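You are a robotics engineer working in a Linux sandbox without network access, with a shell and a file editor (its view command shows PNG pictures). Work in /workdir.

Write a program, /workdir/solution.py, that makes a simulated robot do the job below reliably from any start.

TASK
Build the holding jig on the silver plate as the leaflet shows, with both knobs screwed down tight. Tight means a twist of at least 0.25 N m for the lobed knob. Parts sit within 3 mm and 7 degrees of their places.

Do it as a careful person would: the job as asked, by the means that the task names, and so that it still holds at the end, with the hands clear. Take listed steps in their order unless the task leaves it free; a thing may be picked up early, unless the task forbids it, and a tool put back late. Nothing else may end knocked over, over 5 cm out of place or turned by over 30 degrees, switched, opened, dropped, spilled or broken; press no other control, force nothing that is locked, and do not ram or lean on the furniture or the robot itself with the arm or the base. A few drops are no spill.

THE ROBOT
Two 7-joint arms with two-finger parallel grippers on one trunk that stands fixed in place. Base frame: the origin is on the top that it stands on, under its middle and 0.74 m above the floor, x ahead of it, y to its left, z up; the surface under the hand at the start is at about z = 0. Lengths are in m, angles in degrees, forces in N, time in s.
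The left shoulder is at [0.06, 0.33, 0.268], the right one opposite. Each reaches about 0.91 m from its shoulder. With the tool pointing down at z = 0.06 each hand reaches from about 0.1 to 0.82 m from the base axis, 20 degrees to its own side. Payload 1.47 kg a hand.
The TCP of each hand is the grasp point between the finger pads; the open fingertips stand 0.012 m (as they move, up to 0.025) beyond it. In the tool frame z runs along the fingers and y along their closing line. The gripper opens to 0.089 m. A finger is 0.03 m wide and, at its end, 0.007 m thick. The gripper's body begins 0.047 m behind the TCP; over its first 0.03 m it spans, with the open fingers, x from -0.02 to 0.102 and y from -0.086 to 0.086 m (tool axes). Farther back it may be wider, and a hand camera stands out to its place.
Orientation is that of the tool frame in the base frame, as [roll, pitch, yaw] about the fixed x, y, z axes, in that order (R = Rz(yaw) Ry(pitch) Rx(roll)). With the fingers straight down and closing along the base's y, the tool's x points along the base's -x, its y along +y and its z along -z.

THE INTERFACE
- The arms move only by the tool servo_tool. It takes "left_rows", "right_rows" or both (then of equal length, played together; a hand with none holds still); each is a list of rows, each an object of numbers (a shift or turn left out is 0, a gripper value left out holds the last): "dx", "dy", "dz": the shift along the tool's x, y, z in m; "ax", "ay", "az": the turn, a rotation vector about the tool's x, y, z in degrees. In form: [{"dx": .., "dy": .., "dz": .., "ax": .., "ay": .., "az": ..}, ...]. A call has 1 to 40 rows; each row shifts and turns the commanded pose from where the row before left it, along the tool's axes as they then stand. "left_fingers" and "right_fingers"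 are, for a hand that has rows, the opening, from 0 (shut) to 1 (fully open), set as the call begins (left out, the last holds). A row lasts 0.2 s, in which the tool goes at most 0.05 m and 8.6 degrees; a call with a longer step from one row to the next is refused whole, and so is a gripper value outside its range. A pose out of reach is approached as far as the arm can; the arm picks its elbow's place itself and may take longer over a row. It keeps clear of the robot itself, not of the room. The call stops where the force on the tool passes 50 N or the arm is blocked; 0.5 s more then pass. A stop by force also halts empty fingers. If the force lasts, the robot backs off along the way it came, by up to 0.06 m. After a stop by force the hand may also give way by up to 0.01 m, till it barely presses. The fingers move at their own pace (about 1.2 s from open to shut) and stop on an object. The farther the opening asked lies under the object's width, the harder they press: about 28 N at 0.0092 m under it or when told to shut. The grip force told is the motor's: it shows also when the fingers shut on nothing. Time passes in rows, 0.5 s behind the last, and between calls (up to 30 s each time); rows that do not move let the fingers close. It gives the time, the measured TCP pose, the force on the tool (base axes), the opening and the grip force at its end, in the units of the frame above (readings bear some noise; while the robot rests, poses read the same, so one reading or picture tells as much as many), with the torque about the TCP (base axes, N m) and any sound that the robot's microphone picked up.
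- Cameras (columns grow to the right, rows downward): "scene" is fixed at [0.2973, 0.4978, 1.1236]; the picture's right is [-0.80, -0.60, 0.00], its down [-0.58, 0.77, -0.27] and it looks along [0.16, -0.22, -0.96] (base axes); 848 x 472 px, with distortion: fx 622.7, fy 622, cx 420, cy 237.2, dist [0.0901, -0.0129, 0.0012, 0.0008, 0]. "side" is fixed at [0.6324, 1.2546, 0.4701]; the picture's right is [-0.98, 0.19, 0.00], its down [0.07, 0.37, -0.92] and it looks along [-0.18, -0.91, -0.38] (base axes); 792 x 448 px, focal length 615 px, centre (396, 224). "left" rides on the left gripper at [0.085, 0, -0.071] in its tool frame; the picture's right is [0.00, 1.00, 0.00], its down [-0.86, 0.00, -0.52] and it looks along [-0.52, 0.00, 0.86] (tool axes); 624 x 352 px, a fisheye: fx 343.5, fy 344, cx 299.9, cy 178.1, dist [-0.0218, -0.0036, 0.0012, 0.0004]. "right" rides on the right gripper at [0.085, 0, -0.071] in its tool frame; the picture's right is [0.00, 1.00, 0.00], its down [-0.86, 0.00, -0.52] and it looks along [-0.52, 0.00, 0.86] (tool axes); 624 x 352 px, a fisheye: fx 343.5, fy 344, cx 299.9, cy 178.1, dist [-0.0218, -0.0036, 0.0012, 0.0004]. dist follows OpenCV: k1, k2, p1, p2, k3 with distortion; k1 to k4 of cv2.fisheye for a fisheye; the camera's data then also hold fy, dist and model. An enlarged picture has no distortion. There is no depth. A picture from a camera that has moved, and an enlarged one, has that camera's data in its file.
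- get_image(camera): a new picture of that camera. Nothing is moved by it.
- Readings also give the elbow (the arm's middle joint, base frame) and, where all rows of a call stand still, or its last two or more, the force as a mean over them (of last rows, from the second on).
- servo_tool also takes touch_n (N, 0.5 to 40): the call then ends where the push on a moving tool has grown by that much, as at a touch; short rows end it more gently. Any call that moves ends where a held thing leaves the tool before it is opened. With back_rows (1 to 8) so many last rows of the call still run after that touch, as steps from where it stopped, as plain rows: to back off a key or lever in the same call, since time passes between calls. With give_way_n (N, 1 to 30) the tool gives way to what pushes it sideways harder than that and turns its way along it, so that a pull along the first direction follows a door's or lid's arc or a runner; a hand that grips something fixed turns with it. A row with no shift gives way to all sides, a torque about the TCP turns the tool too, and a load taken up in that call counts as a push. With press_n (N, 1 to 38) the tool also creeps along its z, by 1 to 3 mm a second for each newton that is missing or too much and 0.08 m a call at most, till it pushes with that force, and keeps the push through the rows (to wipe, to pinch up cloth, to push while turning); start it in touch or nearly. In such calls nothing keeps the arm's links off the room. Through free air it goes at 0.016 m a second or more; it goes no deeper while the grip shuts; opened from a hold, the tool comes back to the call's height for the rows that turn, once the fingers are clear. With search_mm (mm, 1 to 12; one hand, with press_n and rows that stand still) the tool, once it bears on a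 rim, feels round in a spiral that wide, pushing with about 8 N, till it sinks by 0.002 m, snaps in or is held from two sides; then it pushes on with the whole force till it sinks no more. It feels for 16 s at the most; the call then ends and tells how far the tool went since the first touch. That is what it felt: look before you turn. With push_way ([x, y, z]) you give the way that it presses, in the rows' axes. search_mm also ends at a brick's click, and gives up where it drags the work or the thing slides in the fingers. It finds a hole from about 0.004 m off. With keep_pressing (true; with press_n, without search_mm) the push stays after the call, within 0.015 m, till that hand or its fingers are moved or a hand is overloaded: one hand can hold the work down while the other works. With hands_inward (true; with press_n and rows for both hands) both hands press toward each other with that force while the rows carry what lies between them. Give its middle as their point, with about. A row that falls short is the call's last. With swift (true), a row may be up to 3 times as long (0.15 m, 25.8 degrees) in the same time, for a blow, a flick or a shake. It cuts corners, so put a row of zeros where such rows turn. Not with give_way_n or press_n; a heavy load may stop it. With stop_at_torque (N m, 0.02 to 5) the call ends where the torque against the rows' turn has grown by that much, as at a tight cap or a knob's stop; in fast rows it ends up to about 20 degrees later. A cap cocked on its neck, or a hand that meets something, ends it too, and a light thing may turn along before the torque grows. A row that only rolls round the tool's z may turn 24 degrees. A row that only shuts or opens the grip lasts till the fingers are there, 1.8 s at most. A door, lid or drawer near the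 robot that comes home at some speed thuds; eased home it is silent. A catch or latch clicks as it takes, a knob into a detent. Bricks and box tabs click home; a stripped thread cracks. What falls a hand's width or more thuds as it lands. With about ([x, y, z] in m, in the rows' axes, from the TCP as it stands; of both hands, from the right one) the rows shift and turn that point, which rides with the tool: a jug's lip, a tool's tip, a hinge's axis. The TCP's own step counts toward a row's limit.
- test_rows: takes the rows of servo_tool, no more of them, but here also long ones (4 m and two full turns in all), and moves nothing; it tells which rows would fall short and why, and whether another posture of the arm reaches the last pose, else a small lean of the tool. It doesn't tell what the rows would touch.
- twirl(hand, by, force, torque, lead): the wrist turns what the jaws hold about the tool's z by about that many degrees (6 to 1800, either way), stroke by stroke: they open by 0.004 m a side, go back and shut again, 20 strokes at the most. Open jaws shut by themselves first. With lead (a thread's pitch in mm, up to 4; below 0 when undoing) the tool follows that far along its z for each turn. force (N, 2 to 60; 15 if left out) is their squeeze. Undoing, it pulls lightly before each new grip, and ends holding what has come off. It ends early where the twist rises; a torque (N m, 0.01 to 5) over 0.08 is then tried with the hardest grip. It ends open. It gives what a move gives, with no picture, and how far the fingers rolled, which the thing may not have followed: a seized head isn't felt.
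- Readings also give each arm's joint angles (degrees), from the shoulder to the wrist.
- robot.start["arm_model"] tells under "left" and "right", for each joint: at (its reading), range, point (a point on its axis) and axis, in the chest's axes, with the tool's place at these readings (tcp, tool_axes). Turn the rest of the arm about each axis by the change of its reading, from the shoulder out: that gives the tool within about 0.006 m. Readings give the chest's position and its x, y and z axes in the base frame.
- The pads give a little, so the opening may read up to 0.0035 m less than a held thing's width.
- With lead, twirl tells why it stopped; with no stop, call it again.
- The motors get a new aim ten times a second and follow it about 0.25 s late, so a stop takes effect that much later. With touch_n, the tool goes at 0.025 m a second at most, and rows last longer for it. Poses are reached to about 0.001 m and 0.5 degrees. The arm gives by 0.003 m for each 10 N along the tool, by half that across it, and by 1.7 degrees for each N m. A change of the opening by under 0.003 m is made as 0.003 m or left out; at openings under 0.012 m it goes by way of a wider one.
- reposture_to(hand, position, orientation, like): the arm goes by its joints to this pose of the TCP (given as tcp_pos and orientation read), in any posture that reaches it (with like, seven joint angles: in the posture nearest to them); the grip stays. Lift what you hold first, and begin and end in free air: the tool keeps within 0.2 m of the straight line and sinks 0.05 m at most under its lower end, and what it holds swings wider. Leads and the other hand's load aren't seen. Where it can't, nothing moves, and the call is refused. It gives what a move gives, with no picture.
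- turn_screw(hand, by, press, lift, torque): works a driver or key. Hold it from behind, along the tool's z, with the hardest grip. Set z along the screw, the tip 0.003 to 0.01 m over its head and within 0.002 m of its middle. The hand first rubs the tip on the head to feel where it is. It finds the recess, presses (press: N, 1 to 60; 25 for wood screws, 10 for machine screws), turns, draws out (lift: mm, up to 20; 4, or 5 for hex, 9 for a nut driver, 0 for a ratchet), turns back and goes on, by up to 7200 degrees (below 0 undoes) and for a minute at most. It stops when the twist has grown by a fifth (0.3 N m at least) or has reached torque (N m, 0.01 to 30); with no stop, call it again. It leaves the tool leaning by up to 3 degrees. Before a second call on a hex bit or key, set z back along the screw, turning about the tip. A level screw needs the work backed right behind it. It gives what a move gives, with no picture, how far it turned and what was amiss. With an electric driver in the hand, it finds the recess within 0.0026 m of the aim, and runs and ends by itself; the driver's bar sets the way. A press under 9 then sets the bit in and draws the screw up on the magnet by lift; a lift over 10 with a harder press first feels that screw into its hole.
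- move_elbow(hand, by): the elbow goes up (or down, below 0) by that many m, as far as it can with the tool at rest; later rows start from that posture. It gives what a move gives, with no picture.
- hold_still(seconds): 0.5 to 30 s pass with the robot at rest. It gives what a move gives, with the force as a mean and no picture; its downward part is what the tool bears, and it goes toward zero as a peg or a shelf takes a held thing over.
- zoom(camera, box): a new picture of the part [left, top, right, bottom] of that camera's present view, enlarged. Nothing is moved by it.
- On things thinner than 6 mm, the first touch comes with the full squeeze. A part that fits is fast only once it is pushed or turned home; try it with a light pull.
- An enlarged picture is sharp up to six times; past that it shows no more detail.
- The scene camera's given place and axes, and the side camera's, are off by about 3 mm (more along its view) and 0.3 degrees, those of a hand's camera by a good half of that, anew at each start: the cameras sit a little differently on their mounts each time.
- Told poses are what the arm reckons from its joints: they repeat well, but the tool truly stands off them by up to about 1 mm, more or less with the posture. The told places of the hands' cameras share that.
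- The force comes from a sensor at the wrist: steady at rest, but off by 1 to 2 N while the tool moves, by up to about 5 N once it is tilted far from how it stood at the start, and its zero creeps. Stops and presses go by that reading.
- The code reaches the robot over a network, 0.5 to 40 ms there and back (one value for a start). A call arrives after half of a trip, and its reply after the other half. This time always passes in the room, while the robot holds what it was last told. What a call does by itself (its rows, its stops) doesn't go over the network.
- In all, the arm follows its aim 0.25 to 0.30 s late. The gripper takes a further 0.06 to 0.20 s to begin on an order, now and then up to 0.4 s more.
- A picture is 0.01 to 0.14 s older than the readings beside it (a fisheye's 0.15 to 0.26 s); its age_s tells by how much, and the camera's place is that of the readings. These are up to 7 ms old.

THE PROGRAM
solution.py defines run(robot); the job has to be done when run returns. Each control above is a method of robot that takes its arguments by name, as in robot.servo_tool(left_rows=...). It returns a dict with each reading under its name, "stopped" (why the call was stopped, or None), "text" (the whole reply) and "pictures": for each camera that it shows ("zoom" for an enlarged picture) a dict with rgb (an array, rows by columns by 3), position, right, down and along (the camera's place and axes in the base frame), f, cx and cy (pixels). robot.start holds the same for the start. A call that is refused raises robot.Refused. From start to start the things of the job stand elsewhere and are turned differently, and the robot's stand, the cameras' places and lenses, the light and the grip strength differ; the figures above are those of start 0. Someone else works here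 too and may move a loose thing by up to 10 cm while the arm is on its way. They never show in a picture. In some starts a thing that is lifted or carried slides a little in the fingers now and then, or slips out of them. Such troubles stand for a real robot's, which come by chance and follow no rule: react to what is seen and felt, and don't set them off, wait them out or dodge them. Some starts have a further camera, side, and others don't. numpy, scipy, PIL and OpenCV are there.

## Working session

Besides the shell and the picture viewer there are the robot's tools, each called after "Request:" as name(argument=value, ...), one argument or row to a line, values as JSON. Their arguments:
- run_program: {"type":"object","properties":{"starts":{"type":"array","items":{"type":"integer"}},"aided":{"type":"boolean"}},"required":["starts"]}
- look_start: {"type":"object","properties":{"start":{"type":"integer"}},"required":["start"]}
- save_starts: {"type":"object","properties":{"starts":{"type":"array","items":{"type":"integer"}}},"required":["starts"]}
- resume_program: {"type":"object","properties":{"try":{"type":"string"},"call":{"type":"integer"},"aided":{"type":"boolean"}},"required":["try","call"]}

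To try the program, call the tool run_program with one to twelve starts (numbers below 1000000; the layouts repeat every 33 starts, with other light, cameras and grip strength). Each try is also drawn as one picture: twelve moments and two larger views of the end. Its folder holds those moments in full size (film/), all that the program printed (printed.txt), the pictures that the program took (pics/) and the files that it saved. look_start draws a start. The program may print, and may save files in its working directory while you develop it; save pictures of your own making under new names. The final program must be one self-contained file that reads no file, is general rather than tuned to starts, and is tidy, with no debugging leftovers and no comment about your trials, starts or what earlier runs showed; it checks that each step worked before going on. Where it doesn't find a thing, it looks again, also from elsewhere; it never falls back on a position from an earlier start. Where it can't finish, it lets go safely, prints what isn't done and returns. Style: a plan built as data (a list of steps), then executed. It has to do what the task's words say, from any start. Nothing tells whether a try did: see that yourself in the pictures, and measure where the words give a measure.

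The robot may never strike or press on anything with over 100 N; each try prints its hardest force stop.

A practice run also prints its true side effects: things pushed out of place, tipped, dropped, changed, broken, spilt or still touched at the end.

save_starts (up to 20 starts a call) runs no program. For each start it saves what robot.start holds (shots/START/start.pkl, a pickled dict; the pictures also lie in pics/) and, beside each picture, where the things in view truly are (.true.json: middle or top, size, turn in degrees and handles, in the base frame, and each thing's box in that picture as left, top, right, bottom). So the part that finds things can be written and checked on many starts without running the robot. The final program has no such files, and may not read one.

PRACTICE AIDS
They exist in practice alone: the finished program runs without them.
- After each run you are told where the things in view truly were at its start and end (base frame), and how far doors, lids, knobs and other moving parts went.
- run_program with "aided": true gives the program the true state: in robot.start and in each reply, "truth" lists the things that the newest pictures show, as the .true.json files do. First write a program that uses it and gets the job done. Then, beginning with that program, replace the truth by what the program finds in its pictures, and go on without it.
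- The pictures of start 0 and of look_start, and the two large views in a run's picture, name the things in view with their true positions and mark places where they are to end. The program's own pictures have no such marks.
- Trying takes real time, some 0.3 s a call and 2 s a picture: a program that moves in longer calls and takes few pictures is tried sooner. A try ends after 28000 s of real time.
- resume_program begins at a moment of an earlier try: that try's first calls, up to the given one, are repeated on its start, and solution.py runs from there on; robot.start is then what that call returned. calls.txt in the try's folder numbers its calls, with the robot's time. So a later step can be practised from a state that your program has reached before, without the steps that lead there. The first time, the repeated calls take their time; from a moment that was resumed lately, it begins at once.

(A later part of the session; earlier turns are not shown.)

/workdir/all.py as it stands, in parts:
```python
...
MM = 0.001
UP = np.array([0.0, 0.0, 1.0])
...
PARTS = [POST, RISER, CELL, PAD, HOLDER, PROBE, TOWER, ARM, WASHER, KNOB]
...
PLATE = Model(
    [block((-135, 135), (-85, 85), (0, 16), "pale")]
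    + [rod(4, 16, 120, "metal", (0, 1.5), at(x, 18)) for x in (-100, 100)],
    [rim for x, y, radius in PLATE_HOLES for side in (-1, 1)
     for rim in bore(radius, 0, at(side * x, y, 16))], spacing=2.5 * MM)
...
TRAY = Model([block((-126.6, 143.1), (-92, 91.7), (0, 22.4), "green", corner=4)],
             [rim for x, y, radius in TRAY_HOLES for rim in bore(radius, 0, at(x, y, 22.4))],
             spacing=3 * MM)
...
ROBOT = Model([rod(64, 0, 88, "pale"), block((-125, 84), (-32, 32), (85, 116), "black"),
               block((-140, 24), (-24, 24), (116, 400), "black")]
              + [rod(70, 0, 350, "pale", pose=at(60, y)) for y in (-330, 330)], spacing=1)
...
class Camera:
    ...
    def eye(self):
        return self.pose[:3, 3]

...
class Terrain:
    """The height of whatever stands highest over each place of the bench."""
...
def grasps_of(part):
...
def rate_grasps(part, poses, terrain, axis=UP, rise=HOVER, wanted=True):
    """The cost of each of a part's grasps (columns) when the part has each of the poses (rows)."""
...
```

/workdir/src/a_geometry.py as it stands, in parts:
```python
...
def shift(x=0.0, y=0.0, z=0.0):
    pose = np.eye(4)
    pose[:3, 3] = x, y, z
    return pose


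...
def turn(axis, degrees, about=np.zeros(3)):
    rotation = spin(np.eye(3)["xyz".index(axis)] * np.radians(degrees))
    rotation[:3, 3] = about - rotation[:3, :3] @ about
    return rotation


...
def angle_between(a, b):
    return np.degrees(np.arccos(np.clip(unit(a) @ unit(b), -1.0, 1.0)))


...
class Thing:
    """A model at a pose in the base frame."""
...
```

View /workdir/start0/pics/000_scene.png

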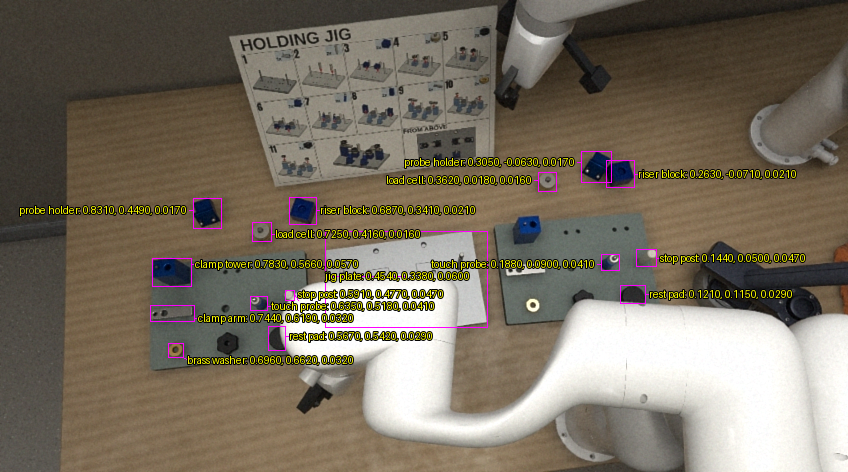

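```bash
cd /workdir && ls -la v | head -60; ls runs/002_start0 runs/002_start0/pics runs/003_start0/pics; cat shots/0/pics/*scene*.true.json | head -c 1500; echo; cat runs/006_start17/calls.txt | head -20; cat runs/006_start17/printed.txt | head -40
```

```text
total 16988
drwxr-xr-x 2 agent agent    4096 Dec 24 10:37 .
drwxr-xr-x 8 agent agent    4096 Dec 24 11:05 ..
-rw-r--r-- 1 agent agent 1583406 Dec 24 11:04 a.png
-rw-r--r-- 1 agent agent 1610401 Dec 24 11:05 b.png
-rw-r--r-- 1 agent agent 3599210 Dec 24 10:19 m1.png
-rw-r--r-- 1 agent agent 4257781 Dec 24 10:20 m2.png
-rw-r--r-- 1 agent agent 3976139 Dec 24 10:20 z1.png
-rw-r--r-- 1 agent agent 2347624 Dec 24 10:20 z2.png
runs/002_start0:
calls.txt
film
film.png
pics
printed.txt
solution.py

runs/002_start0/pics:
000_left.json
000_left.png
000_right.json
000_right.png
000_scene.json
000_scene.png
000_side.json
000_side.png
001_zoom.json
001_zoom.png
002_zoom.json
002_zoom.png
003_zoom.json
003_zoom.png
004_zoom.json
004_zoom.png
005_zoom.json
005_zoom.png
006_zoom.json
006_zoom.png
007_zoom.json
007_zoom.png
008_zoom.json
008_zoom.png
009_zoom.json
009_zoom.png
010_zoom.json
010_zoom.png
011_zoom.json
011_zoom.png

runs/003_start0/pics:
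000_left.json
000_left.png
000_right.json
000_right.png
000_scene.json
000_scene.png
000_side.json
000_side.png
006_zoom.json
006_zoom.png
009_zoom.json
009_zoom.png
011_zoom.json
011_zoom.png
013_zoom.json
013_zoom.png
017_zoom.json
017_zoom.png
018_left.json
018_left.png
019_scene.json
019_scene.png
021_left.json
021_left.png
022_zoom.json
022_zoom.png
{"time_s": 0.0, "things": [{"name": "jig plate", "centre": [0.454, 0.338, 0.06], "size": [0.27, 0.17, 0.12], "yaw": -135.0, "tilt": 0, "foot_top_z": [0.0, 0.12], "box": [325, 231, 487, 327]}, {"name": "riser block", "centre": [0.687, 0.341, 0.021], "size": [0.036, 0.036, 0.041], "yaw": 110.0, "tilt": 0, "foot_top_z": [0.0, 0.041], "box": [289, 197, 316, 224]}, {"name": "load cell", "centre": [0.725, 0.416, 0.016], "size": [0.032, 0.032, 0.031], "yaw": -133.0, "tilt": 0, "foot_top_z": [0.0, 0.031], "box": [252, 222, 271, 241]}, {"name": "rest pad", "centre": [0.567, 0.542, 0.029], "size": [0.04, 0.04, 0.013], "yaw": -137.0, "tilt": 0, "foot_top_z": [0.022, 0.035], "box": [268, 326, 285, 350]}, {"name": "probe holder", "centre": [0.831, 0.449, 0.017], "size": [0.036, 0.038, 0.053], "yaw": 58.0, "tilt": 110, "foot_top_z": [-0.01, 0.044], "box": [193, 198, 221, 228]}, {"name": "touch probe", "centre": [0.635, 0.518, 0.041], "size": [0.018, 0.018, 0.074], "yaw": -137.0, "tilt": 0, "foot_top_z": [0.004, 0.079], "box": [250, 296, 267, 310]}, {"name": "stop post", "centre": [0.591, 0.477, 0.047], "size": [0.015, 0.015, 0.074], "yaw": -137.0, "tilt": 0, "foot_top_z": [0.011, 0.084], "box": [285, 290, 294, 300]}, {"name": "clamp tower", "centre": [0.783, 0.566, 0.057], "size": [0.036, 0.03, 0.092], "yaw": -137.0, "tilt": 0, "foot_top_z": [0.011, 0.103], "box": [152, 258, 191, 286]}, {"name": "clamp arm", "centre": [0.744, 0.619, 0.032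], "size": [0.069, 0.018, 0.018], "yaw": -137.0, "ti
1 3.4 s servo_tool
2 10.2 s reposture_to
3 11.8 s servo_tool
4 12.7 s servo_tool
5 14.3 s servo_tool
6 16.0 s servo_tool
7 17.2 s servo_tool
8 18.6 s servo_tool
9 18.6 s get_image
10 21.8 s reposture_to
11 21.8 s zoom
12 25.1 s reposture_to
13 25.1 s zoom
14 29.0 s reposture_to
15 29.0 s zoom
16 32.9 s reposture_to
17 34.0 s servo_tool
18 36.1 s servo_tool
19 37.6 s servo_tool
20 39.2 s servo_tool
holder 0.03 28.3 [0.3, 0.1, 0.2]
STOP stopped in row 2 (left hand): the force on the tool changed by as much
cell 0.0316 28.3 [-0.2, 0.3, 0.4]
STOP stopped in row 2 (left hand): the force on the tool changed by as much
arm 0.018 28.0 [0.6, -0.7, 0.5]
STOP stopped in row 2 (left hand): the force on the tool changed by as much
```

```bash
cd /workdir && python -c "
import cv2
for i in range(1,12):
    im=cv2.imread(f'runs/002_start0/pics/{i:03d}_zoom.png');print(i,im.shape)
"; cat mont.py; cat exp.py | head -80; sed -n 1,60p runs/006_start17/solution.py | tail -0; tail -75 runs/006_start17/solution.py
```

```text
1 (475, 848, 3)
2 (475, 848, 3)
3 (475, 848, 3)
4 (475, 848, 3)
5 (475, 848, 3)
6 (475, 848, 3)
7 (448, 792, 3)
8 (448, 792, 3)
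9 (448, 792, 3)
10 (448, 792, 3)
11 (448, 792, 3)
import cv2,numpy as np,sys
def mont(files,cols,out,scale=1,labels=None):
    ims=[cv2.imread(f) for f in files]
    h=max(i.shape[0] for i in ims);w=max(i.shape[1] for i in ims)
    rows=(len(ims)+cols-1)//cols
    M=np.zeros((rows*h,cols*w,3),np.uint8)
    for k,i in enumerate(ims):
        if labels: cv2.putText(i,str(labels[k]),(5,20),0,0.7,(0,255,255),2)
        M[k//cols*h:k//cols*h+i.shape[0],k%cols*w:k%cols*w+i.shape[1]]=i
    if scale!=1: M=cv2.resize(M,None,fx=scale,fy=scale,interpolation=cv2.INTER_AREA if scale<1 else cv2.INTER_CUBIC)
    cv2.imwrite(out,M)
if __name__=='__main__':
    mont(sys.argv[4:],int(sys.argv[2]),sys.argv[1],float(sys.argv[3]))
def polar(az,r,z): return np.array([.06+r*np.cos(np.radians(az)),.33+r*np.sin(np.radians(az)),z])
def jmove(H,p,R):
    q0,_=ik(*H.pose());q0[6]=H.last['left_joint angles'][6] if abs(q0[6])>170 else q0[6]
    q1,_=ik(np.array(p),R);rows=[];fr=H.pose()
    n=int(np.abs(q1-q0).max()/5)+2
    for t in np.linspace(0,1,n+1)[1:]:
        P=fk(q0+(q1-q0)*t);rows+=H.rows(P[0],P[1],0.045,8.3,fr);fr=P
    rows+=[{}]
    for i in range(0,len(rows),40): H.servo(rows[i:i+40])
    print(q1.round(0),np.round(H.last['left_joint angles']),round(H.last['t'],1))
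def run(robot):
    L=Hand(robot,'left');Rr=Hand(robot,'right')
    Rr.go([0.25,-0.3,0.35])
    jmove(L,polar(95,.38,.35),down(95+180))
    z=dict(robot.get_image(camera='scene')['pictures']['scene']);z['name']='scene';SHOTS.append(z)
    for az in (40,0,-45):
        jmove(L,polar(az,.42,.36),down(az,0)@rz(0) if 0 else down(az+180,-25));shot(L,None,None,'over')
    pickle.dump(SHOTS,open('shots.pkl','wb'))
        a6=np.cross(f,z);a6/=np.linalg.norm(a6)
        un=-np.cross(a6,z)
        u=u+un;u/=np.linalg.norm(u)
    n=np.array([-np.sin(az),np.cos(az),0])
    q5=np.arctan2(np.cross(n,a6)@f,n@a6);q6=np.arccos(f@z)
    q7=np.arctan2(np.cross(a6,-R[:,1])@z,a6@-R[:,1])
    return np.degrees([sg*az,q2,0,q4,sg*q5,q6,sg*q7]),reach
def fk(q,side='left'):
    sg=-1 if side=='left' else 1
    R=np.eye(3);p=np.array([.06,.33 if side=='left' else -.33,.268])
    R=rz(sg*q[0])@ry(q[1])@rz(sg*q[2]);p=p+R@[.0525,0,.293];R=R@ry(q[3])
    p=p+R@[-.0775,0,.3425];R=R@rz(sg*q[4])@ry(q[5]);p=p+R@[-.076,0,.2468]
    return p,R@rz(sg*q[6])@np.diag([-1,-1,1.])
CAM=np.array([0.085,0,-0.071]);ALONG=np.array([-0.517,0,0.856])
def repo(H,p,R):
    q,reach=ik(np.array(p,float),R,H.side)
    o=Rot.from_matrix(R).as_euler('xyz',degrees=True)
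    t0=time.time();t=H.last['t']
    H.last=H.r.reposture_to(hand=H.side,position=[float(x) for x in p],orientation=[float(x) for x in o],like=[float(x) for x in q])
    a,A=H.pose()
    if H.last['stopped']: print('repo',q.round(0),round(reach,3),H.last[H.side+'_joint angles'],'err',((a-p)*1e3).round(1),np.degrees(Rot.from_matrix(R.T@A).magnitude()).round(2),'dt',round(H.last['t']-t,1),round(time.time()-t0,1),H.last['stopped'])
def viewpose(P,heading,dist,lean=0):
    R=down(heading,lean);return np.array(P)-R@(CAM+ALONG*dist),R
def shot(H,P,half=None,name=None):
    cam=dict(H.r.start['pictures'][H.side]);s=H.r.start
    R0=rpy(s[H.side+'_orientation']);p0=np.array(s[H.side+'_tcp_pos']);p,R=H.pose()
    for k in('right','down','along'):cam[k]=R@R0.T@cam[k]
    cam['position']=p+R@R0.T@(cam['position']-p0)
    z=H.r.get_image(camera=H.side)['pictures'][H.side] if half is None else zoom_at(H.r,H.side,cam,P,half)
    z=dict(z);z['tcp']=p;z['R']=R;z['name']=name;z['q']=H.last[H.side+'_joint angles'];z['gap']=H.last[H.side+'_finger_gap']
    SHOTS.append(z);return z
SHOTS=[]
def tip(gap): return 0.012+np.sqrt(.055**2-(.035465-(.0888-gap)/2)**2)-.042
def run(robot):
    L=Hand(robot,'left');Rr=Hand(robot,'right')
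    T=robot.start['truth']
    Rr.go([0.25,-0.3,0.35])
    post=[t for t in T if t['name']=='stop post' and t['centre'][0]<0.3][0]
    yaw=post['yaw'];Rt=rz(yaw);O=np.array(post['centre'])-Rt@[.123,0,0];O[2]=0
    def near(n): 
        t=[t for t in T if t['name']==n and t['centre'][0]<0.45][0];return np.r_[t['centre'][:2],0],t['yaw']
    side=robot.start['pictures']['side']
    items=[('holder',near('probe holder')[0],yaw+90,0.030,0.052),('cell',near('load cell')[0],yaw+90,0.032,0.012),('arm',O+Rt@[-.060,0,0],yaw+180,0.018,0.031)]
    show=np.array([0.50,0.66,0.30]);ray=show-side['position'];ray/=np.linalg.norm(ray)
    dn=np.array([0,0,-1.]);dn-=ray*(dn@ray);dn/=np.linalg.norm(dn)
    A=np.c_[ray,np.cross(dn,ray),dn]
    for k,(n,c,h,w,zt) in enumerate(items):
        R=down(h);p=c+[0,0,zt+tip(w)]
        if n=='holder': p=p+Rt@[0,.008,0]
        if n=='arm': R=down(yaw,-25)@rz(180)@rz(180);p=O+Rt@[-.058,0,.035]-R[:,2]*.018
        repo(L,np.r_[p[:2],0.2],R)
        for i in range(3):
            L.grip(min(1,(w+0.02)/0.0888),2)
            L.go(p+[0,0,0.07],R)
            L.go(p,R,step=0.015)
            r=L.grip(0,3);print(n,r['left_finger_gap'],r['left_finger_force'],r['left_force'])
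            L.go(p+[0,0,0.03],R,step=0.01);r=L.go(np.r_[p[:2],0.25],R)
            if r['left_finger_gap']>0.01: break
        shot(L,None,None,n+'_hand')
        for j,Q in enumerate([A,A@rz(-90),A@ry(-80)]):
            P=show-Q[:,2]*0.03
            try:
                repo(L,P,Q)
            except robot.Refused as e: L.go(P,Q)
            z=zoom_at(robot,'side',side,show,66);z['tcp'],z['R']=L.pose();z['name']=n+'_side%d'%j;SHOTS.append(z)
        d=np.array([0.34,0.48,0])+k*np.array([.035,.035,0])
        repo(L,d+[0,0,0.2],down(135));L.go(d+[0,0,0.095],down(135));L.go(d+[0,0,0.03],down(135),touch_n=5)
        L.grip((w+0.015)/0.0888,3);L.go(d+[0,0,0.25],down(135))
        pickle.dump(SHOTS,open('shots.pkl','wb'))
    P=np.array([.454,.338,.015])
    for h in(90,270):
      for x,y in[(-.044,.045),(.044,.045),(.044,-.057),(.108,.018)]:
        c=P+rz(-135)@[x,y,0]
        repo(L,*viewpose(c,h+45,0.26));shot(L,c,80,'plate')
    pickle.dump(SHOTS,open('shots.pkl','wb'))
```

View /workdir/runs/002_start0/pics/001_zoom.png

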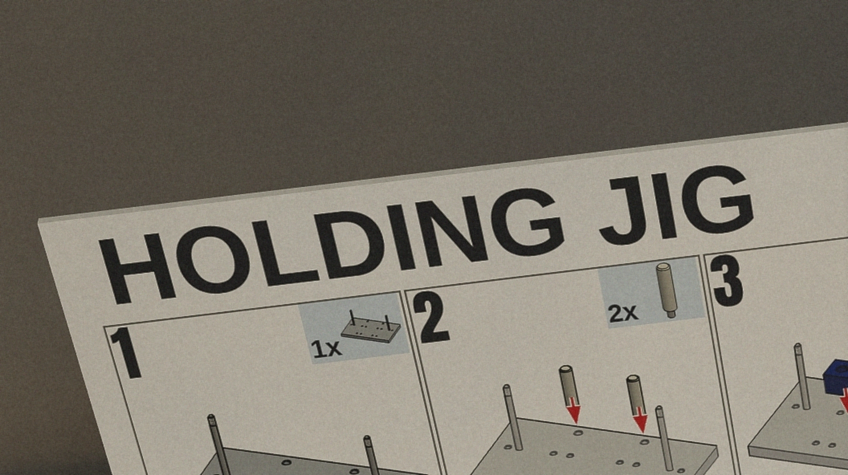

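```bash
cd /workdir && cat > t.py <<'EOF'
exec(open('dimfit.py').read())
for p in PARTS:
    t0=time.time();g=grasps_of(p)
    print(p.name,len(g.costs),sorted(set(zip(g.widths.tolist(),g.openings.tolist()))),'%.1fs'%(time.time()-t0),[(round(angle_between(r[:3,2],UP)),int(f)) for r,f in p.rests])
P=shift(.454,.338)@turn('z',-135);T=shift(.25,.127)@turn('z',-135)
things=[Thing(ROBOT,np.eye(4)),Thing(PLATE,P),Thing(TRAY,T)]
for p in PARTS:
    t0=time.time();ter=Terrain(things+[Thing(q.model,T@q.nest) for q in PARTS if q is not p]);t1=time.time()
    c=rate_grasps(p,[T@p.nest@tw for tw in p.twins],ter);g=grasps_of(p)
    tot=c+g.costs;i,j=np.unravel_index(tot.argmin(),tot.shape)
    print(p.name,'%.2f %.2f'%(t1-t0,time.time()-t1),np.isfinite(c).sum(),tot.min().round(2),(g.poses[j][:3,3]/MM).round(1),round(angle_between(g.poses[j][:3,2],-UP)))
EOF
python t.py; python - <<'EOF'
import pickle
s=pickle.load(open('/workdir/shots/0/start.pkl','rb'))
print([ (j) for j in s['arm_model']['left']['range']]); print({k:v for k,v in s['pictures']['left'].items() if k!='rgb'}); print(s.keys())
EOF
```

```text
stop post 1232 [(15, 25)] 0.0s [(90, 1), (180, 1), (0, 0)]
riser block 5760 [(36, 46)] 0.2s [(180, 1), (90, 1), (90, 1), (34, 1), (0, 0)]
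load cell 840 [(32, 42)] 0.0s [(148, 1), (180, 1), (41, 1), (90, 1), (0, 1)]
rest pad 794 [(40, 50)] 0.0s [(180, 1), (0, 1), (90, 1)]
probe holder 1486 [(28, 62), (30, 46)] 0.1s [(110, 1), (95, 1), (95, 1), (92, 1), (160, 1), (31, 1), (34, 1), (38, 0), (38, 0)]
touch probe 1052 [(18, 28)] 0.0s [(90, 1), (0, 1), (180, 0)]
clamp tower 5760 [(30, 40), (36, 46)] 0.2s [(90, 1), (90, 1), (90, 1), (90, 1), (23, 0), (161, 1)]
clamp arm 4484 [(12, 34), (18, 28)] 0.2s [(180, 1), (90, 1), (90, 1), (6, 1), (51, 1), (51, 1), (90, 1), (90, 1)]
brass washer 418 [(21, 31)] 0.0s [(0, 1), (90, 1)]
lobed knob 1022 [(34, 44)] 0.0s [(180, 1), (0, 1), (50, 1), (46, 0), (46, 0), (90, 1)]
stop post 0.02 0.26 4360 3.03 [-0.   0.  55.5] 0
riser block 0.00 0.12 1632 2.52 [ 0.   0.  30.2] 0
load cell 0.00 0.11 1162 4.13 [-4.   0.  29.5] 10
rest pad 0.00 0.07 156 5.5 [-0.   0.  28.7] 20
probe holder 0.00 0.07 698 2.71 [-0.   2.6 40.1] 10
touch probe 0.00 0.17 2570 2.33 [-2.7  0.  47.8] 10
clamp tower 0.00 0.08 1090 3.4 [-6.1  0.  66.2] 0
clamp arm 0.00 0.04 82 6.2 [-13.3   0.   23.1] 30
brass washer 0.00 0.08 338 4.8 [-7.2  0.  22.8] 20
lobed knob 0.00 0.05 184 2.65 [-6.1  0.  30.1] 20
[[-175.0, 175.0], [-116.0, 118.0], [-175.0, 175.0], [-3.0, 181.0], [-175.0, 175.0], [-95.0, 178.0], [-175.0, 175.0]]
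{'position': array([0.3231, 0.4898, 0.3928]), 'right': array([0.0013, 1.    , 0.0016]), 'down': array([ 0.8551, -0.002 ,  0.5185]), 'along': array([ 5.185e-01,  7.000e-04, -8.551e-01]), 'f': 343.5, 'cx': 299.9, 'cy': 178.1, 'fy': 344.0, 'dist': array([-0.0218, -0.0036,  0.0012,  0.0004]), 'model': 'fisheye', 'age_s': 0.204}
dict_keys(['stopped', 'text', 't', 'left_tcp_pos', 'left_orientation', 'left_force', 'left_moment', 'left_finger_gap', 'left_finger_force', 'left_joint angles', 'left_elbow', 'right_tcp_pos', 'right_orientation', 'right_force', 'right_moment', 'right_finger_gap', 'right_finger_force', 'right_joint angles', 'right_elbow', 'chest position', 'chest axes', 'pictures', 'arm_model'])
```

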